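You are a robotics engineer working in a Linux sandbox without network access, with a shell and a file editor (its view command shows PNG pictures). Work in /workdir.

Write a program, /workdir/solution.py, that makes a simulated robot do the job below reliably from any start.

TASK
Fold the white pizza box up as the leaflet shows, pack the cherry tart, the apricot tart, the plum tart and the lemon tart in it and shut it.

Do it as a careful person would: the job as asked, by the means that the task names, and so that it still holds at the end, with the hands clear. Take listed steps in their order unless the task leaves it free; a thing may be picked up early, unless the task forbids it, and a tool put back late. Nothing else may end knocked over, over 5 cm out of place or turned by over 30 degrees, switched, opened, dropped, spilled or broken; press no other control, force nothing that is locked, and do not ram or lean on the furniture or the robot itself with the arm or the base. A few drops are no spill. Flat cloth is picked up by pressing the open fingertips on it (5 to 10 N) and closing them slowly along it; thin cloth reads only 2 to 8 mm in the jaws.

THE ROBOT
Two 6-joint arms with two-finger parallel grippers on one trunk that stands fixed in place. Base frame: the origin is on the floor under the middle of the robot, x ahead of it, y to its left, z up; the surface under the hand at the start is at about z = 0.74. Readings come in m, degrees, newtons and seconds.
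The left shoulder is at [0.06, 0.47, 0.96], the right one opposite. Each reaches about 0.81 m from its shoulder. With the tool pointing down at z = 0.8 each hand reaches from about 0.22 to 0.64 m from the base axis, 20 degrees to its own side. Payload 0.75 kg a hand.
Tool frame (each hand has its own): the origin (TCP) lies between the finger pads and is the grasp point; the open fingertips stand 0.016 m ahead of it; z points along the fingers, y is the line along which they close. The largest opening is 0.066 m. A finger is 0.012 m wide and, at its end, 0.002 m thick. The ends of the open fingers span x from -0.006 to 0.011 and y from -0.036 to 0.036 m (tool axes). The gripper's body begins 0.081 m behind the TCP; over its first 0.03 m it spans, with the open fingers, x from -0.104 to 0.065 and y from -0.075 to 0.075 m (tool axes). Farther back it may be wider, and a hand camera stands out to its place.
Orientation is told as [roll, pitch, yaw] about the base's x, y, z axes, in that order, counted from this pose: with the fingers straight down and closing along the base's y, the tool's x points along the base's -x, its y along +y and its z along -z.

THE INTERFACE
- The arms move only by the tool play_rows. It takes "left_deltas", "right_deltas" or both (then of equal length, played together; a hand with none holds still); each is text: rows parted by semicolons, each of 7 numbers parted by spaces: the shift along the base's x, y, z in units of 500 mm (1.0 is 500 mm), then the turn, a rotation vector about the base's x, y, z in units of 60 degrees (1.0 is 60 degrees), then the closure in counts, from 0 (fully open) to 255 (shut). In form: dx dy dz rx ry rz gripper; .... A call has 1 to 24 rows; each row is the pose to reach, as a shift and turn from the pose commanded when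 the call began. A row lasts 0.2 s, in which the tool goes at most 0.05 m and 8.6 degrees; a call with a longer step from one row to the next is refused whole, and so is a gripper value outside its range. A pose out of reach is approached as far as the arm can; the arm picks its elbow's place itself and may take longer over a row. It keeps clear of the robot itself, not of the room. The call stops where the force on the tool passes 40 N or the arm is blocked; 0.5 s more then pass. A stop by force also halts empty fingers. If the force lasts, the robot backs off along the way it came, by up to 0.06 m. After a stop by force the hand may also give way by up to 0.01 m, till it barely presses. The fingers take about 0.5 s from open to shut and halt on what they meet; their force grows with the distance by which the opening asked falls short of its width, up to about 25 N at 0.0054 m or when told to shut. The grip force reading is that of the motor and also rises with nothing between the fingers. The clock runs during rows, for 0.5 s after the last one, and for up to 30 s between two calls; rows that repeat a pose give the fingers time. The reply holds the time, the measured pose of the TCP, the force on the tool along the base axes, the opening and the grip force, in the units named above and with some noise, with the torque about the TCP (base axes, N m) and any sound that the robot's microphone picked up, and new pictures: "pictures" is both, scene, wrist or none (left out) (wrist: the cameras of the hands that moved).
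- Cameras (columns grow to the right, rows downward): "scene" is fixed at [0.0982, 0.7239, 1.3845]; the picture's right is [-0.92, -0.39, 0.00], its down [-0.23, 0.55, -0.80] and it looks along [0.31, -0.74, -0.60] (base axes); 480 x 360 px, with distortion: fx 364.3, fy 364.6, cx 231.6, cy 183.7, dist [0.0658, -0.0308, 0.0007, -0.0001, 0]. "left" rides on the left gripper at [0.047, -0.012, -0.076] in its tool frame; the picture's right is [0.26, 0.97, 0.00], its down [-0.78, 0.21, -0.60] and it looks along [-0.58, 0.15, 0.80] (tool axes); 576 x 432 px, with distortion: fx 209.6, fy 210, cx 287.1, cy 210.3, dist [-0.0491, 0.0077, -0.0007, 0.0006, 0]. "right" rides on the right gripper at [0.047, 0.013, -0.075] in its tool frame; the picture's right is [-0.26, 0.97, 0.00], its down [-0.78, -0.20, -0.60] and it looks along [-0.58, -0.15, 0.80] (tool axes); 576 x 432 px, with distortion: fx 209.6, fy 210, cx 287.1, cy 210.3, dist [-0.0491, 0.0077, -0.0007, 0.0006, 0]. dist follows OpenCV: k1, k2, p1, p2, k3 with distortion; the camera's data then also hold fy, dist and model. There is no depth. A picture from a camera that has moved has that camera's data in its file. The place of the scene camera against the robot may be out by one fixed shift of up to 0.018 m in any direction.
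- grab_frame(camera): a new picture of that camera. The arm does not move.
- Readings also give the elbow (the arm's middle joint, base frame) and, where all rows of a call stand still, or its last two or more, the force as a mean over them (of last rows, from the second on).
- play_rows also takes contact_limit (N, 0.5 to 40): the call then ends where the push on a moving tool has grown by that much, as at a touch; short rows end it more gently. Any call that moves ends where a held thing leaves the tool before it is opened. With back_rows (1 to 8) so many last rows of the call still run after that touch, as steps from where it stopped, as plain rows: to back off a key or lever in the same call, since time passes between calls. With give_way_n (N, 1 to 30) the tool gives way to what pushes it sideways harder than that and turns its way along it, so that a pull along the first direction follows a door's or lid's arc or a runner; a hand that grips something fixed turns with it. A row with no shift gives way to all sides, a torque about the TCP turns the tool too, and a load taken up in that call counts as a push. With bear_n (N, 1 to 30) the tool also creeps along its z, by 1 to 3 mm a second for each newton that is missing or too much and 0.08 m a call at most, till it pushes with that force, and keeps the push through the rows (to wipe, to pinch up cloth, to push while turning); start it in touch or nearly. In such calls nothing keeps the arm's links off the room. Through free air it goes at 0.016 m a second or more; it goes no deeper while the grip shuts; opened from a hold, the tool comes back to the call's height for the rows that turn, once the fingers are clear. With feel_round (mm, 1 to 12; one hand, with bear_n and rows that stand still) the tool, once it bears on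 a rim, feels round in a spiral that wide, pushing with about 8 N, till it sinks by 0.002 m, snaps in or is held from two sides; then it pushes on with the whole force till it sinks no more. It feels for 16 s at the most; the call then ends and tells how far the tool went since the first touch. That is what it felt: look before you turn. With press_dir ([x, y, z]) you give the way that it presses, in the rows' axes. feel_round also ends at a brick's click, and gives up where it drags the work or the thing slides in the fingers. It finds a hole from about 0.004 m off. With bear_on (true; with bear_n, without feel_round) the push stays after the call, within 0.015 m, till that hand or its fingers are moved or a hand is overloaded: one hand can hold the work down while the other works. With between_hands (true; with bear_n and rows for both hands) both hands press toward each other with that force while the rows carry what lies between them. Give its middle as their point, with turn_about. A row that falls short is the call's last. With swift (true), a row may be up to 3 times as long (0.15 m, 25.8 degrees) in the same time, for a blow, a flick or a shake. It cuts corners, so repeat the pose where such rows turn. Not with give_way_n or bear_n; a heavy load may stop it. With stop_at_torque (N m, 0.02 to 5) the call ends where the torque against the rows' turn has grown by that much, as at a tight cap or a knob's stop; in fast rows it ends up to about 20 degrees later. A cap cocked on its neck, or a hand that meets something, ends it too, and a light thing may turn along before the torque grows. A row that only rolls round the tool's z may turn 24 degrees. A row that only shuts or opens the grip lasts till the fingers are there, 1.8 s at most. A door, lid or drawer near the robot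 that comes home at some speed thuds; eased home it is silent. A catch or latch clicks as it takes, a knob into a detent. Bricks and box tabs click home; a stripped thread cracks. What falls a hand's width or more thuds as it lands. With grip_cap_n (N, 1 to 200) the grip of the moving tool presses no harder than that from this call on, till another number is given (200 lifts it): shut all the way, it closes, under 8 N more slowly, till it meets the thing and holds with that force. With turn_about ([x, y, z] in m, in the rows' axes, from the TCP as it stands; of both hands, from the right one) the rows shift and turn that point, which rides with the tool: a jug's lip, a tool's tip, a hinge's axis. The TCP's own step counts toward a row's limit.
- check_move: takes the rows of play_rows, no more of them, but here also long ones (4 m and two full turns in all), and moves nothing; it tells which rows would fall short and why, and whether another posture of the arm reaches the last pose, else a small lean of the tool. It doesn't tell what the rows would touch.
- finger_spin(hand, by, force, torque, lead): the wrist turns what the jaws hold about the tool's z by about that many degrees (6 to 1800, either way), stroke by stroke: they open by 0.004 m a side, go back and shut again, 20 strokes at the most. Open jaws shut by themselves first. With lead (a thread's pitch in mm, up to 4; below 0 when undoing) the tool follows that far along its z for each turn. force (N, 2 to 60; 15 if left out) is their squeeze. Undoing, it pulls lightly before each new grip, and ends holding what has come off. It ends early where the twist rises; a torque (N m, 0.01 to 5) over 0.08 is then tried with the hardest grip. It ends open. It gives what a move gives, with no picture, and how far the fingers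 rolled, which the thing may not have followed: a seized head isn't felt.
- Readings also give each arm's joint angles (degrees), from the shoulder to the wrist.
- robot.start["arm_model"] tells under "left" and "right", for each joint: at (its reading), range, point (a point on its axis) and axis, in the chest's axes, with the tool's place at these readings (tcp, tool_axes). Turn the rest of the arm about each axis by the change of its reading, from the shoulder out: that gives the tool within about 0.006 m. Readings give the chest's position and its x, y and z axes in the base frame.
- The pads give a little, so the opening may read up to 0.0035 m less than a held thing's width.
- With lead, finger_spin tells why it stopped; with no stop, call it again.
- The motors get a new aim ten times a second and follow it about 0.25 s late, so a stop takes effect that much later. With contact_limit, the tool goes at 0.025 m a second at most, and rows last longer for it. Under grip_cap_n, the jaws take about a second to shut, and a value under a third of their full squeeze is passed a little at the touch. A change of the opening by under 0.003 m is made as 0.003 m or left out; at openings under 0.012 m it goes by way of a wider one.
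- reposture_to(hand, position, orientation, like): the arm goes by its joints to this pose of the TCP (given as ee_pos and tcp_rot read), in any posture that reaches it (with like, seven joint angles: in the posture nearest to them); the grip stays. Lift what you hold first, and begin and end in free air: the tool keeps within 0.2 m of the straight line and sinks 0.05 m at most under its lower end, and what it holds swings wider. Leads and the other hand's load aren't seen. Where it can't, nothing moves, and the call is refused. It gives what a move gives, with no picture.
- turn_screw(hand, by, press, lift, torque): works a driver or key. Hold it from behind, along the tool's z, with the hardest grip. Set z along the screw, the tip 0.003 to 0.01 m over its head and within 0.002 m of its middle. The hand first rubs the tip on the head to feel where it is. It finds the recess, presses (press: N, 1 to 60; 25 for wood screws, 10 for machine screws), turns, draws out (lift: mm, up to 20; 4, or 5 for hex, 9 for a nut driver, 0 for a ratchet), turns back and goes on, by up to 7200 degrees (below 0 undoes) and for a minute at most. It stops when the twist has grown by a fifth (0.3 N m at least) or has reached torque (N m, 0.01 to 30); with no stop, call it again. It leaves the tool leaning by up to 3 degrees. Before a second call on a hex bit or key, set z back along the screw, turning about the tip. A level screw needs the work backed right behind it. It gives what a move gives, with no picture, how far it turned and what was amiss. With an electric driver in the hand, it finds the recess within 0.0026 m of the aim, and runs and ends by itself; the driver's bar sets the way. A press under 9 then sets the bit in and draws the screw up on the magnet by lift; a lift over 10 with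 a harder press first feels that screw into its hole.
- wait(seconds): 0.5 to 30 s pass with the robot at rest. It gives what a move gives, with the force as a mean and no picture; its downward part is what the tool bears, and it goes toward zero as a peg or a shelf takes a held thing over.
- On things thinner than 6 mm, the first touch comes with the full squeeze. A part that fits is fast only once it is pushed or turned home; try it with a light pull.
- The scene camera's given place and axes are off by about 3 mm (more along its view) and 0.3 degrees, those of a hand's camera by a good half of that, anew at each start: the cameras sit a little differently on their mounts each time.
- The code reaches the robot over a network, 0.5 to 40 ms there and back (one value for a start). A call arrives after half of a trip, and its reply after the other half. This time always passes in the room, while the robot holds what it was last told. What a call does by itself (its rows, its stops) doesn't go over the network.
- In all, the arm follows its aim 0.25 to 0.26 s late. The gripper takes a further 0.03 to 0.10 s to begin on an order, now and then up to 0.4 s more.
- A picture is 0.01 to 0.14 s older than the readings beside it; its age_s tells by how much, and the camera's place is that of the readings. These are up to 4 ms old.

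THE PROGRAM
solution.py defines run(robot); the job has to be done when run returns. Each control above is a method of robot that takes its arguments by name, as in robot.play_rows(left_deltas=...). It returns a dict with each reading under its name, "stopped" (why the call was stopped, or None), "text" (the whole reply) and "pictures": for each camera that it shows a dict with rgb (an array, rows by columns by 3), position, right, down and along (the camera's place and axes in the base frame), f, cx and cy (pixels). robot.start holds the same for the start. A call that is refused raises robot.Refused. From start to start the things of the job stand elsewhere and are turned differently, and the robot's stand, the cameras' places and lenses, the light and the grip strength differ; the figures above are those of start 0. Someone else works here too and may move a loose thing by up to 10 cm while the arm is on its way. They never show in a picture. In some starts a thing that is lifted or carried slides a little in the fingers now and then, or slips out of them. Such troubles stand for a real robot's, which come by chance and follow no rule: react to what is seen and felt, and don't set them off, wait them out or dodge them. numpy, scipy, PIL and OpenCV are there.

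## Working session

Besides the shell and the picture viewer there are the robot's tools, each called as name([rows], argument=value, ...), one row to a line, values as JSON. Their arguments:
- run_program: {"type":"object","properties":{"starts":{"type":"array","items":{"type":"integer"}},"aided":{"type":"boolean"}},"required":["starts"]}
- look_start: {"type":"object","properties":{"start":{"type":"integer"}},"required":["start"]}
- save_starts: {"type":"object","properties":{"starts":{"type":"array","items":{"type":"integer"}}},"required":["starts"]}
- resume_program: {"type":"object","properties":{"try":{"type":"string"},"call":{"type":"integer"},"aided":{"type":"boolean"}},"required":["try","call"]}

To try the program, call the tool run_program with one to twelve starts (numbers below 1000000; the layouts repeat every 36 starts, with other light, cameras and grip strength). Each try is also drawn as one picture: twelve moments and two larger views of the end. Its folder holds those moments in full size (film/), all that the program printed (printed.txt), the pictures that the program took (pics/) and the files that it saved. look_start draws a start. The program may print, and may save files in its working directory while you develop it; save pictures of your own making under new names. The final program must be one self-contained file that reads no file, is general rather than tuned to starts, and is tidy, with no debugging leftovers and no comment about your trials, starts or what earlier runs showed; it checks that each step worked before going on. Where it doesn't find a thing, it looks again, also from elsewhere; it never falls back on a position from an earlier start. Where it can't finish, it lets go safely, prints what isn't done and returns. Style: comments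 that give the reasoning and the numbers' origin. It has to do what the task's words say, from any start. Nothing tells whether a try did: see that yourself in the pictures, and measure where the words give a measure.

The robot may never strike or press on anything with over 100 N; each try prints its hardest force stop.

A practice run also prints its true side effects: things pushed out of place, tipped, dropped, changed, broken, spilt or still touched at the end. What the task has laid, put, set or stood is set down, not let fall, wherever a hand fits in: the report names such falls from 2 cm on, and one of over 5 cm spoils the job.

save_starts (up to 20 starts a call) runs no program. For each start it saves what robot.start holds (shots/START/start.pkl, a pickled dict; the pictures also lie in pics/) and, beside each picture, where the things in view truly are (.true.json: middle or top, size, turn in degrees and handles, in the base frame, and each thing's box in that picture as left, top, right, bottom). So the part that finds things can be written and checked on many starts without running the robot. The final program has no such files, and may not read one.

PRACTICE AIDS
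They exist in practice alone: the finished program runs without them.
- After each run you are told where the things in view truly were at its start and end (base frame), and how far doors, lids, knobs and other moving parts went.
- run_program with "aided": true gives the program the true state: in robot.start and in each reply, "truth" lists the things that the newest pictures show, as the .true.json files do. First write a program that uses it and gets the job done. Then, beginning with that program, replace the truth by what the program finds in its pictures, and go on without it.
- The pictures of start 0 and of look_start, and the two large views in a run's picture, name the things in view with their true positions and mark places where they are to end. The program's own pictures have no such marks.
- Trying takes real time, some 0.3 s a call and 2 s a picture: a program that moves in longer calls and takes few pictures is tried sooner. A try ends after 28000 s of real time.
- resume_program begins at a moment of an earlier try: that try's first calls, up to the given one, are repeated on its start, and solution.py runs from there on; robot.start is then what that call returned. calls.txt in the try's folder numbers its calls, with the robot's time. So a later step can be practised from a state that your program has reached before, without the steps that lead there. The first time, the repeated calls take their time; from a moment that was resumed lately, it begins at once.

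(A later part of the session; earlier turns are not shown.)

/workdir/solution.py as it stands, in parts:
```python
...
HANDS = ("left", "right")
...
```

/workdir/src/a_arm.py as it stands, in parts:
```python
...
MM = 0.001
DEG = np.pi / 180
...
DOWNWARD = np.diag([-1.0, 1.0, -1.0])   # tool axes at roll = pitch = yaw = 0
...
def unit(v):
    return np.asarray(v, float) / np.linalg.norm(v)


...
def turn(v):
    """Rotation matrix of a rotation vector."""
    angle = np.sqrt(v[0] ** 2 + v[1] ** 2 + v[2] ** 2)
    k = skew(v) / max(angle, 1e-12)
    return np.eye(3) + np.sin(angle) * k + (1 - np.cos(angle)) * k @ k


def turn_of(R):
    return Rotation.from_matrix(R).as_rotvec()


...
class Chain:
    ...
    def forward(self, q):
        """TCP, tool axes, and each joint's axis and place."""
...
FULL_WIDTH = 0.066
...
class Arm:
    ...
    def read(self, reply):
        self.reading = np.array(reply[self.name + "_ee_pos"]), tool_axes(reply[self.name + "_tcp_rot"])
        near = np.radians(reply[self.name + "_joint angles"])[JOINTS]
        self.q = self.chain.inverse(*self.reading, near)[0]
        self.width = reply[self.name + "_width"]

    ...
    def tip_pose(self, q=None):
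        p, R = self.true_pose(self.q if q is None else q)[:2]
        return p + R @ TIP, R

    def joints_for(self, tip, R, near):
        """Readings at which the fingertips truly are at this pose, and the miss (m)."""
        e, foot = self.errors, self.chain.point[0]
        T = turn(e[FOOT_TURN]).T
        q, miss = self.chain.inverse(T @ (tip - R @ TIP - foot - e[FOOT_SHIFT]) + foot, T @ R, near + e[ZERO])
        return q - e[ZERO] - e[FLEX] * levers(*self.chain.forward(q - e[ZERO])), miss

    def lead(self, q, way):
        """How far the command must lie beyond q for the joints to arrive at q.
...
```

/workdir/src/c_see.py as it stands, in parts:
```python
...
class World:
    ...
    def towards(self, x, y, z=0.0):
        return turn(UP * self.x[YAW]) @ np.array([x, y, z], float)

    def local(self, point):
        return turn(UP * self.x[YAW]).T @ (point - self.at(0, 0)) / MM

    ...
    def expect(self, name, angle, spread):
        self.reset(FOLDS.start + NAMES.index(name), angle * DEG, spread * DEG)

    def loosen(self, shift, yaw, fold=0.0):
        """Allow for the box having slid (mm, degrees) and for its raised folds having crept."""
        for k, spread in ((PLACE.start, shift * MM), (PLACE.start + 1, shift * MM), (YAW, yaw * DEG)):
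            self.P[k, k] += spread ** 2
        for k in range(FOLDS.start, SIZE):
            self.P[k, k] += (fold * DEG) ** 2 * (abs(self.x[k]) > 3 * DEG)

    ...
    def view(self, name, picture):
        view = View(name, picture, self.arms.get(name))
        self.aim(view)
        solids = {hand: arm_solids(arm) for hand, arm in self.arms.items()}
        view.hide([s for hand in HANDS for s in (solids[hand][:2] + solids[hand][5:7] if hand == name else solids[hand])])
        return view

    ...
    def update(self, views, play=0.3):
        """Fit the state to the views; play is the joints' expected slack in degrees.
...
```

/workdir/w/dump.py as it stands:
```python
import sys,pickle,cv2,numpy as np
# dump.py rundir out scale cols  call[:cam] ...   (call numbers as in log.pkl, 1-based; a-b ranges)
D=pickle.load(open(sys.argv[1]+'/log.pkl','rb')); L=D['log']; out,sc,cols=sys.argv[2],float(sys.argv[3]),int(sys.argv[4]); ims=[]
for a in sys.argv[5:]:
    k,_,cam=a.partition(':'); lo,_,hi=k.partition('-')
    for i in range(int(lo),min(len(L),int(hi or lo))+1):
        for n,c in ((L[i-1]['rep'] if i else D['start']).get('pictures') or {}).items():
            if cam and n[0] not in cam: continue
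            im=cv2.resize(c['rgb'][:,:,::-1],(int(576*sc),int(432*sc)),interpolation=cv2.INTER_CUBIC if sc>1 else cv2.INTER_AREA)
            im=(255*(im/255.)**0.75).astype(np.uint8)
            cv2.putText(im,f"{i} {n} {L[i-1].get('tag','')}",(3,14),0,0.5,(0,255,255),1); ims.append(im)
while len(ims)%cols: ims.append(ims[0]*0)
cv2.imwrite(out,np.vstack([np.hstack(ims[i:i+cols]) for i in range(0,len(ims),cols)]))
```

View /workdir/start0/pics/000_scene.png

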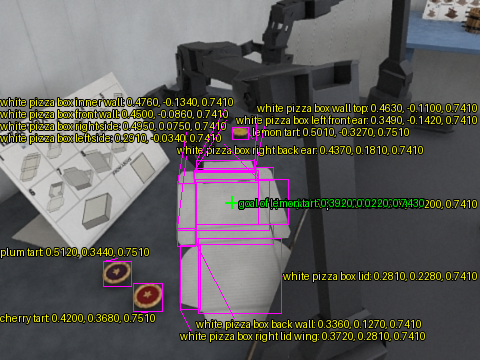

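```bash
cd /workdir && cat > src/d_move.py <<'EOF'


# ---------------------------------------------------------------------------------------------
# Moving. Paths are laid out for the true fingertips, turned into joint angles, and sent with
# the lead that the soft joints need.

class Halted(Exception):
    """A call ended early: by force, by a blocked arm or by a row out of reach."""


def frame(z, y):
    """Tool axes with z as given and y as near to the given one as can be."""
    z = unit(z)
    y = unit(y - z * np.dot(y, z))
    return np.column_stack([np.cross(y, z), y, z])


def counts(opening):
    """Closure for an opening; measured to be linear within a millimetre."""
    return int(np.clip(round(255 * (1 - opening / FULL_WIDTH)), 0, 255))


def between(a, b, t):
    return a[0] + (b[0] - a[0]) * t, turn(turn_of(b[1] @ a[1].T) * t) @ a[1]


def steps_apart(a, b, stride, swing):
    return max(np.linalg.norm(b[0] - a[0]) / stride, np.linalg.norm(turn_of(b[1] @ a[1].T)) / swing)


class Rig:
    def __init__(self, robot):
        self.robot = robot
        self.world = World(robot.start)
        self.arms = self.world.arms

    def take(self, reply):
        for arm in self.arms.values():
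            arm.read(reply)
        return reply

    def jump(self, hand, q):
        """Go by the joints through free air; afterwards the commanded pose is known exactly."""
        arm = self.arms[hand]
        way = np.clip((q - arm.q) / (0.3 * DEG), -1, 1)
        p, R = arm.chain.forward(q + arm.lead(q, way))[:2]
        angles = Rotation.from_matrix(R @ DOWNWARD).as_euler("xyz", degrees=True)
        self.take(self.robot.reposture_to(hand=hand, position=p.tolist(), orientation=angles.tolist(),
                                          like=np.degrees(np.insert(q, 2, 0)).tolist()))
        arm.goal, arm.way, arm.sent = q, way, (p, R)

    def play(self, tracks, **options):
        """tracks: hand -> one (joint angles, opening) a row; the shorter track waits at its end."""
        length = max(map(len, tracks.values()))
        rows = {hand: [] for hand in tracks}
        for i in range(length):
            targets = {}
            for hand, track in tracks.items():
                arm = self.arms[hand]
                q, arm.opening = track[min(i, len(track) - 1)]
                arm.way = np.clip(arm.way + (q - arm.goal) / (0.1 * DEG), -1, 1)
                arm.goal = q
                last = rows[hand][-1][0] if rows[hand] else arm.sent
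                targets[hand] = last, arm.chain.forward(q + arm.lead(q, arm.way))[:2]
            parts = int(max(steps_apart(a, b, 0.048, 8.3 * DEG) for a, b in targets.values())) + 1
            for hand, (a, b) in targets.items():
                rows[hand] += [(between(a, b, k / parts), counts(self.arms[hand].opening)) for k in range(1, parts + 1)]
        length = max(map(len, rows.values()))
        for first in range(0, length, 24):
            texts = {}
            for hand in rows:
                arm, chunk = self.arms[hand], rows[hand][first:first + 24]
                texts[hand + "_deltas"] = "; ".join(
                    " ".join(f"{v:.6f}" for v in np.r_[(p - arm.sent[0]) / 0.5, turn_of(R @ arm.sent[1].T) / (60 * DEG)])
                    + f" {closure}" for (p, R), closure in chunk)
                arm.sent = chunk[-1][0]
            reply = self.take(self.robot.play_rows(**texts, **options))
            if reply["stopped"] or "out of reach" in reply["text"]:
                raise Halted(reply["stopped"] or "out of reach")
        return reply

    def track(self, hand, path, stride):
        """Rows along straight lines through the poses (tip, axes[, opening]) of a path."""
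        arm = self.arms[hand]
        q, opening, rows = arm.goal, arm.opening, []
        last = arm.tip_pose(q)
        for pose in path:
            opening = pose[2] if len(pose) > 2 else opening
            parts = int(steps_apart(last, pose, stride, 6 * DEG)) + 1
            for k in range(1, parts + 1):
                q, miss = arm.joints_for(*between(last, pose, k / parts), q)
                if miss > 1 * MM:
                    raise Halted("a pose is out of reach")
                rows.append((q, opening))
            last = pose
        return rows

    def move(self, stride=0.03, options={}, **paths):
        return self.play({hand: self.track(hand, path, stride) for hand, path in paths.items()}, **options)

    def learn(self, hand):
        """In free air: take what the joints fell short by into their lead."""
        arm = self.arms[hand]
        short = np.clip(arm.goal - arm.q, -0.6 * DEG, 0.6 * DEG)
        arm.trim += 0.7 * short * np.array([1 - arm.way, 1 + arm.way]) / 2
        arm.goal = arm.q.copy()

    def look(self, *cameras, play=0.3):
        views = [self.world.view(name, self.robot.grab_frame(camera=name)["pictures"][name]) for name in cameras]
        return self.world.update(views, play), views
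EOF
cat > src/z_dbg.py <<'EOF'


# ======== development only ========
import sys, pickle, time, traceback, os
np.set_printoptions(precision=1, suppress=True, linewidth=220)
class Proxy:
    def __init__(s, robot):
        s._r = robot; s.start = robot.start; s.Refused = robot.Refused; s.log = []; s.tag = ''; s.truth = {}; s.rig = None
        s.seen(robot.start)
    def seen(s, rep):
        s.fresh = set()
        for t in rep.get('truth') or []:
            s.truth[t['name']] = t; s.fresh.add(t['name'])
    def __getattr__(s, name):
        def call(**kw):
            try: rep = getattr(s._r, name)(**kw)
            except Exception as e:
                s.log.append({'name': name, 'args': kw, 'rep': {}, 'refused': str(e), 'tag': s.tag}); print('REFUSED', name, str(e)[:300]); raise
            s.log.append({'name': name, 'args': kw, 'rep': rep, 'tag': s.tag})
            if rep.get('pictures'): s.seen(rep)
            if rep.get('stopped'): print(len(s.log), 'STOPPED', rep['stopped'])
            for line in rep.get('text', '').split('\n'):
                if 'sound' in line.lower() or 'heard' in line.lower() or 'reach' in line or 'short' in line: print(len(s.log), 'TEXT', line[:300])
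            return rep
        return call
TRUE = {'front': 'front wall', 'top': 'wall top', 'inner': 'inner wall', 'back': 'back wall', 'lid': 'lid', 'flap': 'lid flap'}
for _s, _n in (('+', 'right'), ('-', 'left')):
    TRUE.update({'side' + _s: _n + ' side', 'front ear' + _s: _n + ' front ear', 'back ear' + _s: _n + ' back ear', 'wing' + _s: _n + ' lid wing'})
def true_angles(P):
    return {n: P.truth['white pizza box ' + t].get('now') for n, t in TRUE.items() if 'white pizza box ' + t in P.truth}
def true_text(P):
    b = P.truth.get('white pizza box')
    if not b: return ''
    return 'box(%.1f %.1f %.1f y%.1f t%.1f) ' % (*np.array(b['centre']) * 1e3, b['yaw'], b.get('tilt', 0)) + ' '.join(
        '%s%s=%.0f' % ('' if 'white pizza box ' + TRUE[n] in P.fresh else '?', n.replace('front ear', 'fe').replace('back ear', 'be'), a) for n, a in true_angles(P).items() if abs(a) >= 0.5)
def show(rig, hand, tag=''):
    a, W = rig.arms[hand], rig.world
    rep = next(e['rep'] for e in rig.robot.log[::-1] if hand + '_wrist_force' in e['rep'])
    print(len(rig.robot.log), tag, hand[0], 'tip', W.local(a.tip_pose()[0]), 'lag', W.local(a.tip_pose()[0]) - W.local(a.tip_pose(a.goal)[0]), 'F', np.array(rep[hand + '_wrist_force']), 'w%.1f' % (a.width * 1e3), 'q', np.round(a.q / DEG))
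def adopt_truth(rig, pose=False):
    P, W = rig.robot, rig.world
    for n, a in true_angles(P).items():
        if 'white pizza box ' + TRUE[n] in P.fresh: W.expect(n, a, 1.0)
    if pose:
        b = P.truth['white pizza box']; W.x[PLACE][:2] = b['centre'][:2]; W.x[YAW] = b['yaw'] * DEG
def checkpoint(rig, name):
    rig.robot.checks[name] = dict(call=len(rig.robot.log), x=rig.world.x.copy(), P=rig.world.P.copy(), start={k: v for k, v in rig.robot.start.items() if k != 'pictures'},
        arms={h: {k: np.copy(getattr(a, k)) if k != 'sent' else a.sent for k in ('goal', 'sent', 'way', 'trim', 'opening')} for h, a in rig.arms.items()})
    print('CHECKPOINT', name, len(rig.robot.log))
def restore(P, path, name):
    c = pickle.load(open(path + '/checks.pkl', 'rb'))[name]; now = P.start
    P.start = c['start']; rig = Rig(P); rig.world.x[:] = c['x']; rig.world.P = c['P']
    for h, a in rig.arms.items():
        for k, v in c['arms'][h].items(): setattr(a, k, float(v) if k == 'opening' else v)
    rig.take(now if 'left_ee_pos' in now else P.wait(seconds=0.5))
    return rig
def run(robot):
    sys.stdout = open('out.txt', 'w', buffering=1)
    P = Proxy(robot); P.checks = {}
    try: experiment(P)
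    except Exception: print(traceback.format_exc())
    finally:
        pickle.dump({'start': robot.start, 'log': P.log}, open('log.pkl', 'wb')); pickle.dump(P.checks, open('checks.pkl', 'wb'))
EOF
python3 - <<'EOF'
import pickle,numpy as np
S=pickle.load(open('/workdir/shots/22/start.pkl','rb'))
print(S['arm_model']['left']); print(S['arm_model']['right']['range'])
import json
for t in json.load(open('/workdir/shots/22/pics/000_scene.true.json'))[:30] if isinstance(json.load(open('/workdir/shots/22/pics/000_scene.true.json')),list) else []: print({k:v for k,v in t.items() if k!='box'})
EOF
head -c 1500 shots/22/pics/000_scene.true.json
```

```text
{'at': [41.71, 11.9, 0.0, 79.54, 0.09, 89.14, 41.67], 'range': [[-175.0, 175.0], [-104.0, 70.0], [0.0, 0.0], [2.0, 178.0], [-175.0, 175.0], [-105.0, 126.0], [-175.0, 175.0]], 'point': [[0.06, 0.47, -0.048], [0.06, 0.47, 0.0], [0.06, 0.47, 0.0], [0.1497, 0.3901, 0.2813], [0.2989, 0.257, 0.2762], [0.3736, 0.1905, 0.2737], [0.3727, 0.1911, 0.169]], 'axis': [[0.0, 0.0, -1.0], [0.6654, 0.7465, 0.0], [0.0, 0.0, 0.0], [0.6654, 0.7465, 0.0], [-0.7463, 0.6652, 0.0252], [0.6653, 0.7465, -0.0016], [0.0088, -0.0056, 0.9999]], 'slides': [False, False, False, False, False, False, False], 'tcp': [0.3719, 0.1916, 0.074], 'tool_axes': [[-1.0, -0.0002, 0.008], [-0.0001, 1.0, 0.0056], [-0.008, 0.0056, -1.0]]}
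[[-175.0, 175.0], [-104.0, 70.0], [0.0, 0.0], [2.0, 178.0], [-175.0, 175.0], [-105.0, 126.0], [-175.0, 175.0]]
{"time_s": 0.0, "things": [{"name": "white pizza box", "centre": [0.433, -0.051, 0.741], "size": [0.183, 0.193, 0.003], "yaw": 6.0, "tilt": 0, "foot_top_z": [0.74, 0.743], "box": [227, 194, 300, 254]}, {"name": "cherry tart", "centre": [0.504, 0.412, 0.751], "size": [0.056, 0.056, 0.022], "yaw": 147.0, "tilt": 0, "foot_top_z": [0.74, 0.762], "box": [292, 114, 309, 128]}, {"name": "white pizza box inside", "top": [0.433, -0.05, 0.743], "size": [0.156, 0.156], "yaw": 6.0}, {"name": "apricot tart", "centre": [0.319, -0.343, 0.751], "size": [0.056, 0.056, 0.022], "yaw": 64.0, "tilt": 0, "foot_top_z": [0.74, 0.762], "box": [183, 301, 209, 327]}, {"name": "plum tart", "centre": [0.359, 0.401, 0.751], "size": [0.056, 0.056, 0.022], "yaw": -90.0, "tilt": 0, "foot_top_z": [0.74, 0.762], "box": [251, 112, 267, 122]}, {"name": "lemon tart", "centre": [0.466, -0.283, 0.751], "size": [0.056, 0.056, 0.022], "yaw": 17.0, "tilt": 0, "foot_top_z": [0.74, 0.762], "box": [253, 287, 278, 312]}, {"name": "white pizza box left front ear", "centre": [0.332, -0.186, 0.741], "handles": [[0.344, -0.207, 0.741]], "moves": "turns", "axis": [-0.99, -0.11, 0.0], "pivot": [0.328, -0.157, 0.741], "now": -0.0, "shut_open": [90.0, 0.0], "box": [208, 248, 226, 269]}, {"name": "white pizza box left side", "centre": [0.318, -0.064, 0.741], "moves": "turns", "axis": [-0.11, 0.99, 0.0], "pivot": [0.342, -0.061, 0.741], "now": 0.0, "shut_open": [90.0, 0.0], "box": [209, 194, 232, 248]}, {"name": "white pizza box fr
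```

```bash
cd /workdir
cat > mk.sh <<'EOF'
#!/bin/bash
cd /workdir; cat src/[a-d]_*.py src/z_dbg.py src/x_common.py "$@" > solution.py && python3 -m py_compile solution.py
EOF
chmod +x mk.sh
cat > src/x_common.py <<'EOF'

def lean(W, dx, dy, yaxis):
    """tool axes: z leaning toward box x by dx deg and y by dy deg"""
    return frame(W.towards(np.tan(dx * DEG), np.tan(dy * DEG), -1), W.towards(*yaxis))
def jumpto(rig, hand, tip, R):
    a = rig.arms[hand]; q, miss = a.joints_for(tip, R, a.q); assert miss < 1e-3, miss
    rig.jump(hand, q)
def finger(point, R, s, w):
    return point - R[:, 1] * s * w / 2, R, w
def calibrate(rig):
    W, P = rig.world, rig.robot
    adopt_truth(rig, True)
    print('q0', W.update([W.view(n, P.start['pictures'][n]) for n in ('scene', 'left', 'right')]))
    jumpto(rig, 'left', W.at(-20, 300, 200), lean(W, 0, -20, (1, 0, 0)))
    jumpto(rig, 'right', W.at(-20, -220, 200), lean(W, 0, 20, (-1, 0, 0)))
    print(rig.look('scene', 'left', 'right')[0])
    rig.move(left=[(W.at(-20, 200, 100), lean(W, 0, -35, (1, 0, 0)))], right=[(W.at(-40, -150, 100), lean(W, 10, 20, (-1, 0, 0)))])
    for h in HANDS: show(rig, h); rig.learn(h)
    print(rig.look('left', 'right')[0])
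def snap(rig, tag, *cams):
    rig.robot.tag = tag
    for c in cams or ('scene',): rig.robot.grab_frame(camera=c)
    print(len(rig.robot.log), tag, true_text(rig.robot))
EOF
cat > src/e2.py <<'EOF'
def experiment(P):
    rig = Rig(P); W = rig.world
    calibrate(rig)
    RL = lean(W, 0, -38, (1, 0, 0)); RR = lean(W, 10, 15, (-1, 0, 0))
    rig.move(left=[(W.at(0, 75, 30), RL, 0)], right=[finger(W.at(-147, -40, 25), RR, 1, .066)])
    for h in HANDS: show(rig, h); rig.learn(h)
    print(rig.look('left', 'right')[0], true_text(P), W.x[PLACE] * 1e3, W.x[YAW] / DEG)
    rig.move(stride=.008, left=[(W.at(0, 75, -3), RL, 0)], right=[finger(W.at(-147, -40, 10), RR, 1, .066)])
    for h in HANDS: show(rig, h)
    rig.learn('right')
    print(rig.look('right')[0], W.x[PLACE] * 1e3, W.x[YAW] / DEG)
    rig.move(stride=.004, right=[finger(W.at(-147, -40, -1), RR, 1, .066)]); show(rig, 'right', 'down'); snap(rig, 'down', 'right')
    checkpoint(rig, 'down')
    rig.move(stride=.003, right=[finger(W.at(-135, -40, -1), RR, 1, .066)]); show(rig, 'right', 'push'); snap(rig, 'push', 'right', 'left')
    for th in (10, 20, 35):
        rig.move(stride=.003, right=[finger(W.at(-91.5 - 43.5 * np.cos(th * DEG), -40, 43.5 * np.sin(th * DEG)), RR, 1, .066)]); show(rig, 'right', th); snap(rig, f'arc{th}', 'right')
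    for x in (-110, -93, -80, -65):
        rig.move(stride=.006, right=[finger(W.at(x, -40, 30), RR, 1, .066)]); show(rig, 'right', x); snap(rig, f'x{x}', 'right')
        if x >= -93:
            rig.move(stride=.01, right=[finger(W.at(-135, -40, 35), RR, 1, .066)]); snap(rig, 'released', 'right')
    for i in range(3): P.wait(seconds=10); snap(rig, 'wait', 'right')
    snap(rig, 'end', 'scene', 'left')
EOF
./mk.sh src/e2.py
```

```text
(no output)
```

run_program(starts=[22], aided=true)

```text
start 22: the program ran to its end; ended at 62 s after 46 calls; force stops 0; side effects: tart box is still touched; picture: runs/008_start22/film.png
truly, at the start (base frame, m): white pizza box middle [0.433, -0.051, 0.741], turned 6.0 degrees; cherry tart middle [0.504, 0.412, 0.751], turned 147.0 degrees; white pizza box inside top [0.433, -0.05, 0.743], turned 6.0 degrees; apricot tart middle [0.319, -0.343, 0.751], turned 64.0 degrees; plum tart middle [0.359, 0.401, 0.751], turned -90.0 degrees; lemon tart middle [0.466, -0.283, 0.751], turned 17.0 degrees; white pizza box left front ear middle [0.332, -0.186, 0.741], turned to -0.0 degrees (shut 90.0, open 0.0); white pizza box left side middle [0.318, -0.064, 0.741], turned to 0.0 degrees (shut 90.0, open 0.0); white pizza box front wall middle [0.446, -0.171, 0.741], turned to -0.0 degrees (shut 90.0, open 0.0); white pizza box wall top middle [0.449, -0.199, 0.741], turned to -0.0 degrees (shut 90.0, open 0.0); white pizza box lid middle [0.407, 0.183, 0.741], turned to 0.0 degrees (shut 90.0, open 0.0); white pizza box left lid wing middle [0.302, 0.175, 0.741], turned to 0.0 degrees (shut 90.0, open 0.0); white pizza box inner wall middle [0.452, -0.225, 0.741], turned to 0.0 degrees (shut 90.0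, open 0.0); white pizza box lid flap middle [0.395, 0.294, 0.741], turned to 0.0 degrees (shut 90.0, open 0.0); white pizza box left back ear middle [0.305, 0.055, 0.741], turned to 0.0 degrees (shut 90.0, open 0.0); white pizza box back wall middle [0.42, 0.069, 0.741], turned to -0.0 degrees (shut 90.0, open 0.0)
truly, at the end (base frame, m): white pizza box middle [0.438, -0.056, 0.741], turned 7.0 degrees; cherry tart middle [0.504, 0.412, 0.751], turned 147.0 degrees; white pizza box inside top [0.438, -0.054, 0.743], turned 7.0 degrees; apricot tart middle [0.319, -0.343, 0.751], turned 64.0 degrees; plum tart middle [0.359, 0.401, 0.751], turned -90.0 degrees; lemon tart middle [0.466, -0.283, 0.751], turned 17.0 degrees; white pizza box back wall middle [0.424, 0.064, 0.741], turned to 0.0 degrees (shut 90.0, open 0.0); white pizza box left side middle [0.324, -0.07, 0.742], turned to 0.1 degrees (shut 90.0, open 0.0); white pizza box left front ear middle [0.339, -0.192, 0.742], turned to -0.0 degrees (shut 90.0, open 0.0); white pizza box right back ear middle [0.538, 0.077, 0.742], turned to 0.1 degrees (shut 90.0, open 0.0); white pizza box left back ear middle [0.309, 0.049, 0.742], turned to 0.1 degrees (shut 90.0, open 0.0); white pizza box right side middle [0.553, -0.042, 0.742], turned to 0.1 degrees (shut 90.0, open 0.0); white pizza box front wall middle [0.453, -0.176, 0.742], turned to 0.0 degrees (shut 90.0, open 0.0); white pizza box lid middle [0.41, 0.179, 0.741], turned to -0.0 degrees (shut 90.0, open 0.0); white pizza box wall top middle [0.456, -0.203, 0.742], turned to -0.0 degrees (shut 90.0, open 0.0); white pizza box inner wall middle [0.46, -0.23, 0.742], turned to -0.0 degrees (shut 90.0, open 0.0)
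truly, parts that move: white pizza box left front ear turns from 90 (shut) to 0 (open) degrees: -0 at the start, -0 to -0 on the way, -0 at the end; white pizza box left side turns from 90 (shut) to 0 (open) degrees: 0 at the start, 0 to 0.1 on the way, 0.1 at the end; white pizza box front wall turns from 90 (shut) to 0 (open) degrees: -0 at the start, -0 to -0 on the way, 0 at the end; white pizza box wall top turns from 90 (shut) to 0 (open) degrees: -0 at the start, -0 to -0 on the way, -0 at the end; white pizza box lid turns from 90 (shut) to 0 (open) degrees: 0 at the start, -0.1 to 0 on the way, -0 at the end; white pizza box left lid wing turns from 90 (shut) to 0 (open) degrees: 0 at the start, 0 to 0 on the way, 0 at the end; white pizza box inner wall turns from 90 (shut) to 0 (open) degrees: 0 at the start, 0 to 0 on the way, -0 at the end; white pizza box lid flap turns from 90 (shut) to 0 (open) degrees: 0 at the start, 0 to 0 on the way, 0 at the end
```

```bash
cd /workdir && cat runs/008_start22/out.txt; python3 w/dump.py runs/008_start22 w/a.png 1 3 14-24 46
```

```text
q0 0.7914972975964868
0.8470461849509079
6  l tip [-20.3 200.4 101.2] lag [-0.3  0.4  1.2] F [-8.3  7.2  3.7] w66.0 q [ 34.  19. 113.  48.  35. -87.]
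6  r tip [ -43.  -149.7  101.4] lag [-3.   0.3  1.4] F [ 2.3 -1.1  5.4] w66.0 q [ 33.  16. 113.  21.  35. -82.]
0.7362652630081127
9  l tip [-0.1 75.3 30.6] lag [-0.1  0.3  0.6] F [-8.9 10.1  5. ] w0.0 q [ 43.  43.  88.  53.  30. -83.]
9  r tip [-113.8  -42.1   29.1] lag [ 0.7 -0.7 -1.3] F [-5.6 -9.6  3.8] w66.0 q [ 55.  27. 111.   4.  23. -49.]
0.9190242473244196 box(433.0 -51.0 741.0 y6.0 t0.0)  [429.4 -49.9 741.4] 6.112835272324299
12  l tip [ 1.9 70.8  6.7] lag [ 1.9 -4.2  9.7] F [-10.8  11.3  16.4] w0.0 q [ 43.  47.  87.  60.  28. -91.]
12  r tip [-115.   -39.8   15.5] lag [-0.5  1.6  0.2] F [-2.9 -5.5  5.2] w66.0 q [ 55.  29. 111.   3.  21. -48.]
0.6230881699473729 [430.2 -49.8 741.4] 6.1425255185150895
14 down r tip [-114.3  -39.8    6. ] lag [0.2 1.6 1.7] F [-0.3  1.4 11.2] w66.0 q [ 55.  31. 111.   5.  20. -50.]
15 down box(435.0 -54.0 741.0 y6.0 t0.0) 
CHECKPOINT down 15
16 push r tip [-106.1  -38.3    5.6] lag [-3.7  3.1  1.3] F [-12.4 -11.4  10.6] w66.0 q [ 54.  31. 109.   6.  21. -52.]
18 push box(435.0 -55.0 741.0 y6.0 t0.0) 
19 10 r tip [-99.4 -41.4  13.7] lag [2.4 0.  0.8] F [ 1.2  0.9 -8.6] w66.0 q [ 53.  30. 109.   5.  22. -51.]
20 arc10 box(438.0 -55.0 741.0 y7.0 t0.0) 
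21 20 r tip [-97.8 -41.3  21.3] lag [2.  0.1 1.1] F [-2.7 -1.7 -9.3] w66.0 q [ 53.  30. 109.   5.  23. -51.]
22 arc20 box(438.0 -55.0 741.0 y7.0 t0.0) 
23 35 r tip [-93.6 -42.1  31.5] lag [ 1.  -0.7  1.2] F [-2.  -1.4 -9.8] w66.0 q [ 53.  28. 108.   4.  25. -51.]
24 arc35 box(438.0 -55.0 741.0 y7.0 t0.0) 
25 -110 r tip [-77.4 -43.   34.1] lag [ 0.  -1.5 -1.3] F [-9.2 -9.7  2.4] w66.0 q [ 51.  30. 105.   5.  27. -54.]
26 x-110 box(438.0 -55.0 741.0 y7.0 t0.0) 
27 -93 r tip [-59.7 -41.   35.3] lag [ 0.8  0.5 -0.1] F [ -9.4 -10.2   3.5] w66.0 q [ 49.  31. 101.   6.  30. -55.]
28 x-93 box(438.0 -55.0 741.0 y7.0 t0.0) 
30 released box(438.0 -55.0 741.0 y7.0 t0.0) 
31 -80 r tip [-47.  -41.3  34.5] lag [ 0.5  0.2 -0.8] F [-9.6 -9.6  2.4] w66.0 q [ 48.  33.  99.   6.  31. -56.]
32 x-80 box(438.0 -55.0 741.0 y7.0 t0.0) 
34 released box(438.0 -55.0 741.0 y7.0 t0.0) 
35 -65 r tip [-33.7 -39.9  34.7] lag [-1.3  1.6 -0.7] F [-10.3  -9.7   1.8] w66.0 q [ 47.  34.  96.   6.  32. -58.]
36 x-65 box(438.0 -56.0 741.0 y7.0 t0.0) 
38 released box(438.0 -56.0 741.0 y7.0 t0.0) 
40 wait box(438.0 -56.0 741.0 y7.0 t0.0) 
42 wait box(438.0 -56.0 741.0 y7.0 t0.0) 
44 wait box(438.0 -56.0 741.0 y7.0 t0.0) 
46 end box(438.0 -56.0 741.0 y7.0 t0.0) 
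```

View /workdir/w/a.png

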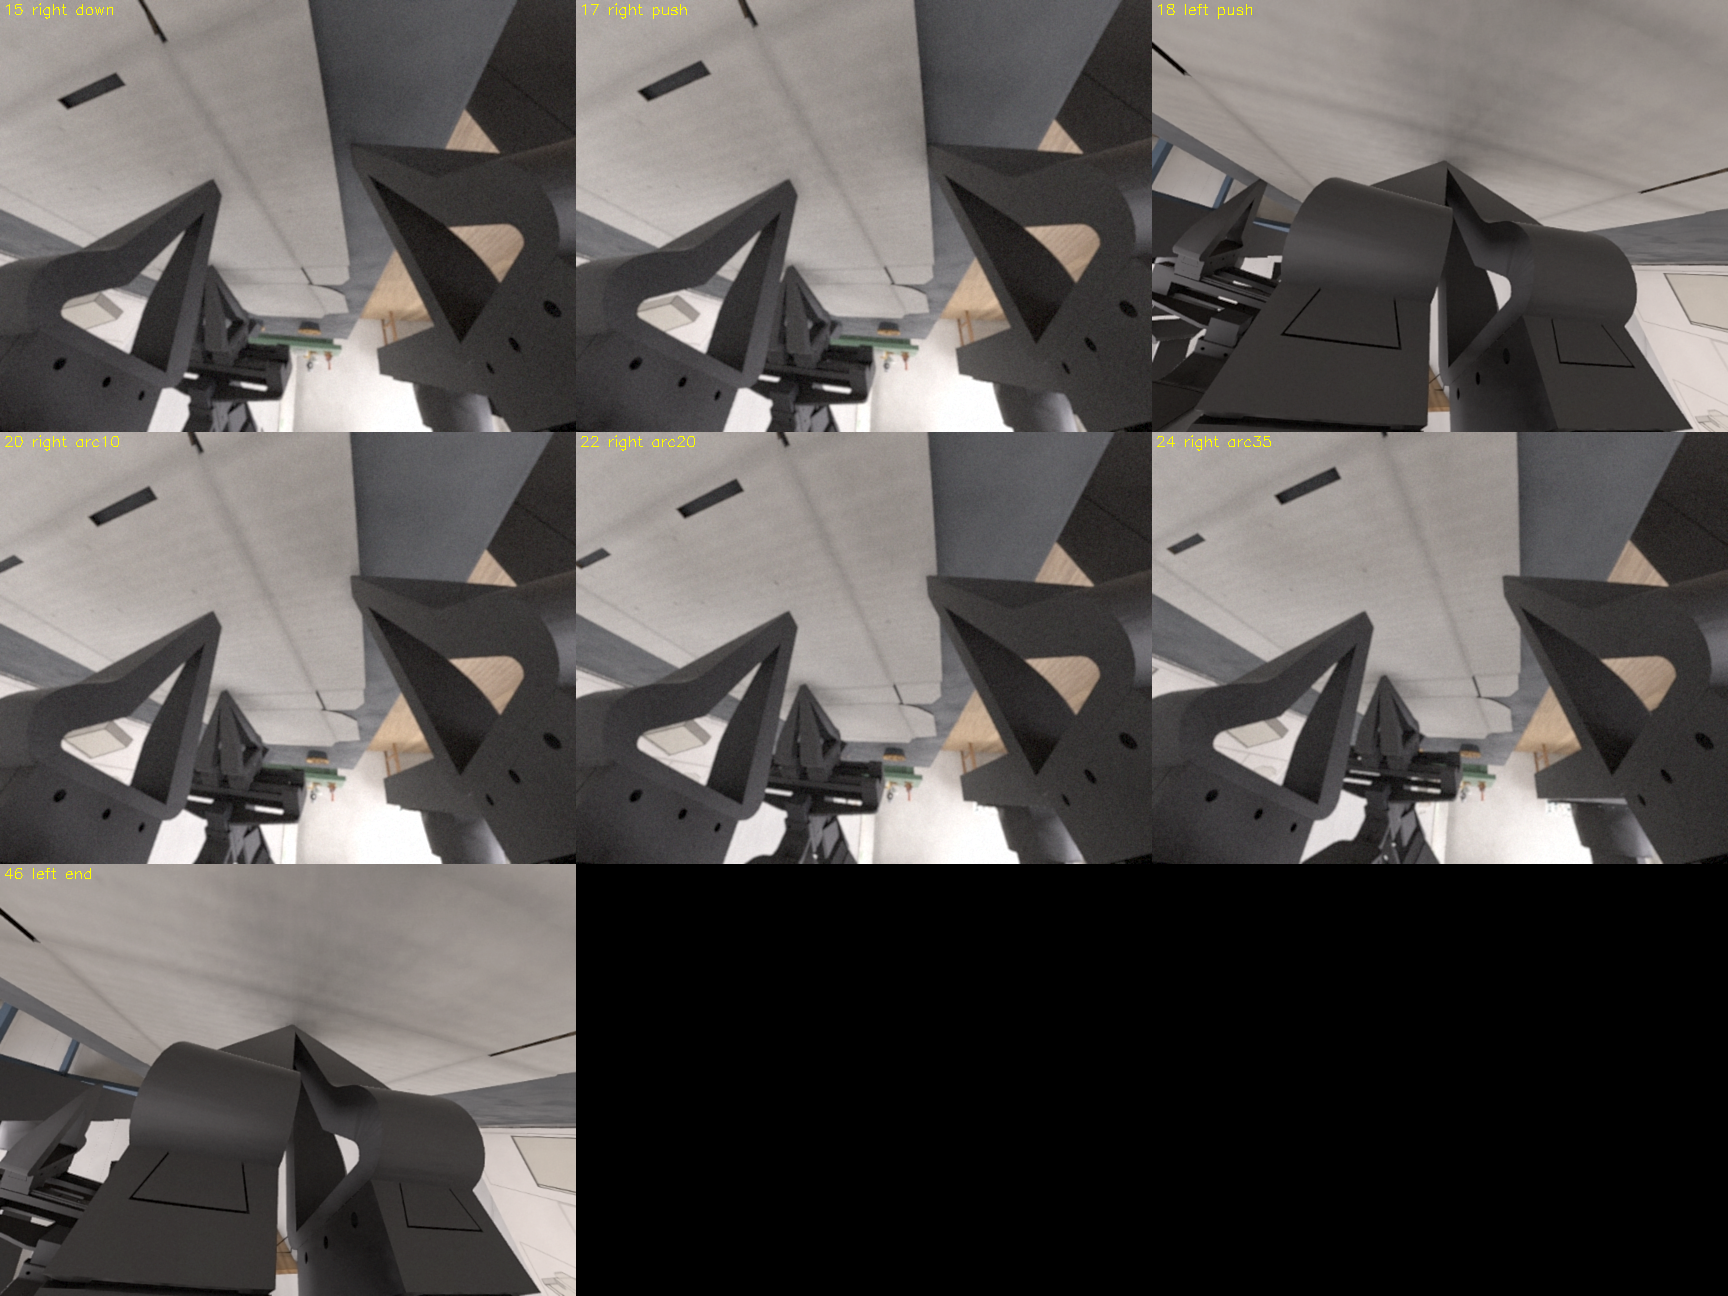

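```bash
cd /workdir && sed -i "s/'%s%s=%.0f' %/'%s%s=%.1f' %/; s/if abs(a) >= 0.5)/if abs(a) >= 0.25)/" src/z_dbg.py && cat > src/e3.py <<'EOF'
def experiment(P):
    rig = restore(P, '/workdir/runs/008_start22', 'down'); W = rig.world
    RL = lean(W, 0, -38, (1, 0, 0))
    rig.move(stride=.008, left=[(W.at(0, 78, -10), RL, 0)]); show(rig, 'left')
    for dx, dy, depth in ((10, 15, 7), (22, 0, 7), (35, 0, 7)):
        RR = lean(W, dx, dy, (-1, 0, 0)); print('----', dx, dy, depth)
        rig.move(stride=.01, right=[finger(W.at(-148, -30, 14), RR, 1, .066)]); rig.learn('right')
        W.loosen(3, 1); print(rig.look('right')[0], W.x[PLACE] * 1e3, W.x[YAW] / DEG, true_text(P))
        rig.move(stride=.004, right=[finger(W.at(-145, -30, -2), RR, 1, .066)]); show(rig, 'right', 'down')
        x = -139.5 + depth
        rig.move(stride=.003, right=[finger(W.at(x, -30, -2), RR, 1, .066)]); show(rig, 'right', 'push'); snap(rig, 'push', 'right')
        for z in (0, 2, 4, 7, 11):
            rig.move(stride=.001, right=[finger(W.at(x + z * z / 90, -30, z), RR, 1, .066)]); show(rig, 'right', z); snap(rig, f'z{z}', 'right')
        rig.move(stride=.01, right=[finger(W.at(-148, -30, 14), RR, 1, .066)])
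EOF
./mk.sh src/e3.py
```

```text
(no output)
```

resume_program(try="008_start22", call=15, aided=true)

```text
start 22: the program ran to its end; ended at 47 s after 49 calls; force stops 0; side effects: tart box is still touched; picture: runs/009_start22/film.png
truly, at the start (base frame, m): white pizza box middle [0.433, -0.051, 0.741], turned 6.0 degrees; cherry tart middle [0.504, 0.412, 0.751], turned 147.0 degrees; white pizza box inside top [0.433, -0.05, 0.743], turned 6.0 degrees; apricot tart middle [0.319, -0.343, 0.751], turned 64.0 degrees; plum tart middle [0.359, 0.401, 0.751], turned -90.0 degrees; lemon tart middle [0.466, -0.283, 0.751], turned 17.0 degrees; white pizza box left front ear middle [0.332, -0.186, 0.741], turned to -0.0 degrees (shut 90.0, open 0.0); white pizza box left side middle [0.318, -0.064, 0.741], turned to 0.0 degrees (shut 90.0, open 0.0); white pizza box front wall middle [0.446, -0.171, 0.741], turned to -0.0 degrees (shut 90.0, open 0.0); white pizza box wall top middle [0.449, -0.199, 0.741], turned to -0.0 degrees (shut 90.0, open 0.0); white pizza box lid middle [0.407, 0.183, 0.741], turned to 0.0 degrees (shut 90.0, open 0.0); white pizza box left lid wing middle [0.302, 0.175, 0.741], turned to 0.0 degrees (shut 90.0, open 0.0); white pizza box inner wall middle [0.452, -0.225, 0.741], turned to 0.0 degrees (shut 90.0, open 0.0); white pizza box lid flap middle [0.395, 0.294, 0.741], turned to 0.0 degrees (shut 90.0, open 0.0); white pizza box left back ear middle [0.305, 0.055, 0.741], turned to 0.0 degrees (shut 90.0, open 0.0); white pizza box back wall middle [0.42, 0.069, 0.741], turned to -0.0 degrees (shut 90.0, open 0.0)
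truly, at the end (base frame, m): white pizza box middle [0.443, -0.053, 0.741], turned 9.0 degrees; cherry tart middle [0.504, 0.412, 0.751], turned 147.0 degrees; white pizza box inside top [0.442, -0.051, 0.743], turned 9.0 degrees; apricot tart middle [0.319, -0.343, 0.751], turned 64.0 degrees; plum tart middle [0.359, 0.401, 0.751], turned -90.0 degrees; lemon tart middle [0.466, -0.283, 0.751], turned 17.0 degrees; white pizza box back wall middle [0.424, 0.067, 0.741], turned to 0.1 degrees (shut 90.0, open 0.0); white pizza box left side middle [0.328, -0.07, 0.742], turned to 1.3 degrees (shut 90.0, open 0.0); white pizza box left front ear middle [0.347, -0.191, 0.742], turned to -0.0 degrees (shut 90.0, open 0.0); white pizza box right back ear middle [0.539, 0.084, 0.742], turned to 0.1 degrees (shut 90.0, open 0.0); white pizza box left back ear middle [0.31, 0.049, 0.742], turned to 0.1 degrees (shut 90.0, open 0.0); white pizza box right side middle [0.557, -0.035, 0.742], turned to 0.1 degrees (shut 90.0, open 0.0); white pizza box lid middle [0.407, 0.181, 0.742], turned to -0.1 degrees (shut 90.0, open 0.0); white pizza box front wall middle [0.461, -0.172, 0.742], turned to -0.0 degrees (shut 90.0, open 0.0); white pizza box wall top middle [0.465, -0.199, 0.742], turned to -0.0 degrees (shut 90.0, open 0.0); white pizza box right lid wing middle [0.511, 0.2, 0.742], turned to 0.0 degrees (shut 90.0, open 0.0)
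truly, parts that move: white pizza box left front ear turns from 90 (shut) to 0 (open) degrees: -0 at the start, -0 to -0 on the way, -0 at the end; white pizza box left side turns from 90 (shut) to 0 (open) degrees: 0 at the start, 0 to 5.4 on the way, 1.3 at the end; white pizza box front wall turns from 90 (shut) to 0 (open) degrees: -0 at the start, -0 to -0 on the way, -0 at the end; white pizza box wall top turns from 90 (shut) to 0 (open) degrees: -0 at the start, -0 to -0 on the way, -0 at the end; white pizza box lid turns from 90 (shut) to 0 (open) degrees: 0 at the start, -0.1 to 0 on the way, -0.1 at the end; white pizza box left lid wing turns from 90 (shut) to 0 (open) degrees: 0 at the start, 0 to 0 on the way, 0 at the end; white pizza box inner wall turns from 90 (shut) to 0 (open) degrees: 0 at the start, 0 to 0 on the way, -0 at the end; white pizza box lid flap turns from 90 (shut) to 0 (open) degrees: 0 at the start, 0 to 0 on the way, 0 at the end
```

```bash
cd /workdir && d=$(ls -d runs/* | tail -1); echo $d; cat $d/out.txt; head -20 $d/calls.txt | cut -c1-150
```

```text
runs/009_start22
1  l tip [ 2.5 69.8  6.5] lag [ 2.5 -8.2 16.5] F [ 3.4 -4.2 16.8] w0.0 q [ 43.  47.  88.  62.  28. -93.]
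---- 10 15 7
0.8631517217386293 [431.2 -51.  741.4] 6.373720461215092 box(436.0 -55.0 741.0 y6.0 t0.0) 
4 down r tip [-113.5  -31.4    6.1] lag [-1.   0.1  2.7] F [ -8.6 -10.1  14.8] w66.0 q [ 56.  31. 109.   3.  21. -48.]
5 push r tip [-106.6  -28.7    5.5] lag [-6.7  2.9  2.2] F [-15.4 -12.7  14.5] w66.0 q [ 55.  32. 108.   5.  22. -50.]
6 push box(436.0 -55.0 741.0 y6.0 t0.0) 
7 0 r tip [-105.9  -29.2    6.1] lag [-5.9  2.3  0.7] F [-7.1 -0.2 -7.4] w66.0 q [ 55.  32. 108.   5.  22. -50.]
8 z0 box(436.0 -55.0 741.0 y6.0 t0.0) side-=0.3
9 2 r tip [-105.3  -29.7    6.7] lag [-5.4  1.9 -0.7] F [-9.4 -3.2 -7.9] w66.0 q [ 55.  32. 108.   5.  22. -50.]
10 z2 box(437.0 -55.0 741.0 y7.0 t0.0) side-=1.3
11 4 r tip [-104.9  -30.     7.1] lag [-5.1  1.5 -2.3] F [ -4.7   0.8 -10.1] w66.0 q [ 54.  32. 107.   5.  22. -50.]
12 z4 box(437.0 -55.0 741.0 y7.0 t0.0) side-=1.8
13 7 r tip [-104.3  -30.5    9.2] lag [-4.9  1.1 -3.2] F [ -3.4   3.2 -10.8] w66.0 q [ 54.  32. 107.   5.  23. -50.]
14 z7 box(438.0 -55.0 741.0 y7.0 t0.0) side-=4.2
15 11 r tip [-97.  -30.6  17.8] lag [1.7 1.  1.4] F [-2.1 -1.2 -8.8] w66.0 q [ 54.  31. 107.   3.  23. -49.]
16 z11 box(439.0 -54.0 741.0 y7.0 t0.0) side-=1.0
---- 22 0 7
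0.80830738360184 [433.7 -51.2 741.4] 7.5618200609712645 box(439.0 -54.0 741.0 y7.0 t0.0) side-=1.0
20 down r tip [-114.2  -29.3   11.6] lag [0.2 1.3 1.2] F [ -7.8 -12.2   7.8] w66.0 q [ 65.  33. 105. -38.  33.  -6.]
21 push r tip [-108.1  -29.2   11.5] lag [-6.2  1.4  1.2] F [-16.7 -17.9  12.5] w66.0 q [ 64.  34. 104. -36.  33.  -9.]
22 push box(439.0 -54.0 741.0 y7.0 t0.0) side-=0.9
23 0 r tip [-107.8  -30.1   11.2] lag [-5.8  0.6 -1.2] F [-5.9 -0.3 -7.3] w66.0 q [ 64.  34. 104. -36.  33. -10.]
24 z0 box(439.0 -54.0 741.0 y7.0 t0.0) side-=1.0
25 2 r tip [-107.4  -30.1   11.6] lag [-5.6  0.5 -2.8] F [-4.7 -0.8 -9.9] w66.0 q [ 64.  34. 104. -35.  34. -10.]
26 z2 box(439.0 -54.0 741.0 y8.0 t0.0) side-=1.6
27 4 r tip [-107.1  -30.3   13.6] lag [-5.3  0.4 -2.8] F [-1.7  3.4 -8.8] w66.0 q [ 64.  34. 104. -35.  34. -10.]
28 z4 box(440.0 -54.0 741.0 y8.0 t0.0) side-=3.6
29 7 r tip [-106.7  -30.3   16.5] lag [-5.3  0.4 -2.8] F [ -3.8   1.8 -10.2] w66.0 q [ 64.  33. 104. -35.  34. -10.]
30 z7 box(440.0 -54.0 741.0 y8.0 t0.0) side-=3.2
31 11 r tip [-99.6 -30.6  26.6] lag [0.9 0.  3.2] F [ 0.4  1.9 -9.5] w66.0 q [ 63.  32. 103. -35.  35. -11.]
32 z11 box(440.0 -54.0 741.0 y8.0 t0.0) side-=0.8
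---- 35 0 7
0.8046629385664135 [435.  -50.9 741.4] 7.963562590772231 box(440.0 -54.0 741.0 y8.0 t0.0) side-=0.8
36 down r tip [-118.4  -30.4   18.8] lag [-0.4 -0.2  1.9] F [ -6.1 -11.1  10.7] w65.8 q [ 70.  33. 111. -67.  34.  24.]
37 push r tip [-110.8  -26.7   18.5] lag [-5.4  3.5  1.6] F [-12.8 -11.4  14.1] w66.0 q [ 69.  33. 110. -66.  33.  21.]
38 push box(441.0 -53.0 741.0 y8.0 t0.0) side-=0.5
39 0 r tip [-110.2  -26.9   18.6] lag [-4.7  3.3 -0.3] F [-4.6  0.1 -5.3] w66.0 q [ 69.  33. 110. -65.  33.  20.]
40 z0 box(442.0 -53.0 741.0 y8.0 t0.0) side-=0.7
41 2 r tip [-109.9  -27.    19. ] lag [-4.4  3.2 -2. ] F [-3.7  5.  -7.8] w66.0 q [ 69.  33. 110. -65.  33.  20.]
42 z2 box(442.0 -53.0 741.0 y8.0 t0.0) side-=1.0
43 4 r tip [-109.5  -26.9   19.6] lag [-4.2  3.2 -3.3] F [ -2.8   5.6 -10.7] w66.0 q [ 69.  33. 110. -65.  33.  20.]
44 z4 box(442.0 -53.0 741.0 y8.0 t0.0) side-=1.8
45 7 r tip [-103.1  -29.6   27. ] lag [1.9 0.6 1. ] F [ 1.3  4.3 -8. ] w66.0 q [ 68.  32. 110. -64.  33.  19.]
46 z7 box(443.0 -53.0 741.0 y9.0 t0.0) side-=1.3
47 11 r tip [-102.8  -29.6   32.3] lag [1.3 0.6 2.3] F [ 1.7  3.  -8.2] w66.0 q [ 68.  32. 110. -64.  34.  18.]
48 z11 box(443.0 -53.0 741.0 y9.0 t0.0) side-=1.3
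1 2.5 s reposture_to
2 5.0 s reposture_to
3 5.0 s grab_frame
4 5.0 s grab_frame
5 5.0 s grab_frame
6 6.8 s play_rows
7 6.8 s grab_frame
8 6.9 s grab_frame
9 8.6 s play_rows
10 8.6 s grab_frame
11 8.7 s grab_frame
12 10.4 s play_rows
13 10.4 s grab_frame
14 11.6 s play_rows
15 11.7 s grab_frame
16 12.4 s play_rows
17 13.3 s play_rows
18 13.3 s grab_frame
19 15.0 s play_rows
20 16.5 s play_rows
```

```bash
cd /workdir && cat > src/e4.py <<'EOF'
def experiment(P):
    rig = restore(P, '/workdir/runs/008_start22', 'down'); W = rig.world
    RL = lean(W, 0, -38, (1, 0, 0)); RR = lean(W, 10, 15, (-1, 0, 0))
    rig.move(stride=.01, left=[(W.at(0, 78, 15), RL, 0), (W.at(0, 50, 15), RL, 0), (W.at(0, 58, -20), RL, 0)], right=[finger(W.at(-148, -30, 14), RR, 1, .066)]); show(rig, 'left'); rig.learn('right')
    W.loosen(3, 1); print(rig.look('right')[0], W.x[PLACE] * 1e3, W.x[YAW] / DEG, true_text(P))
    y = -20
    rig.move(stride=.004, right=[finger(W.at(-145, y, -2), RR, 1, .066)]); show(rig, 'right', 'down')
    r = 48 - 14
    rig.move(stride=.004, right=[finger(W.at(-91.5 - r, y, -2), RR, 1, .066)]); show(rig, 'right', 'push'); snap(rig, 'push', 'right')
    for th in (10, 20, 30, 45, 60):
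        rig.move(stride=.002, right=[finger(W.at(-91.5 - r * np.cos(th * DEG), y, r * np.sin(th * DEG)), RR, 1, .066)]); show(rig, 'right', th); snap(rig, f'arc{th}', 'right')
    show(rig, 'left')
    for x in (-90, -75, -60):
        rig.move(stride=.01, right=[finger(W.at(-135, y, 33), RR, 1, .066)]); snap(rig, 'released', 'right')
        rig.move(stride=.006, right=[finger(W.at(x, y, 30), RR, 1, .066)]); show(rig, 'right', x); snap(rig, f'x{x}', 'right')
    rig.move(stride=.01, right=[finger(W.at(-135, y, 33), RR, 1, .066)]); snap(rig, 'released', 'right')
    for i in range(2): P.wait(seconds=15); snap(rig, 'wait', 'right')
EOF
./mk.sh src/e4.py
```

```text
(no output)
```

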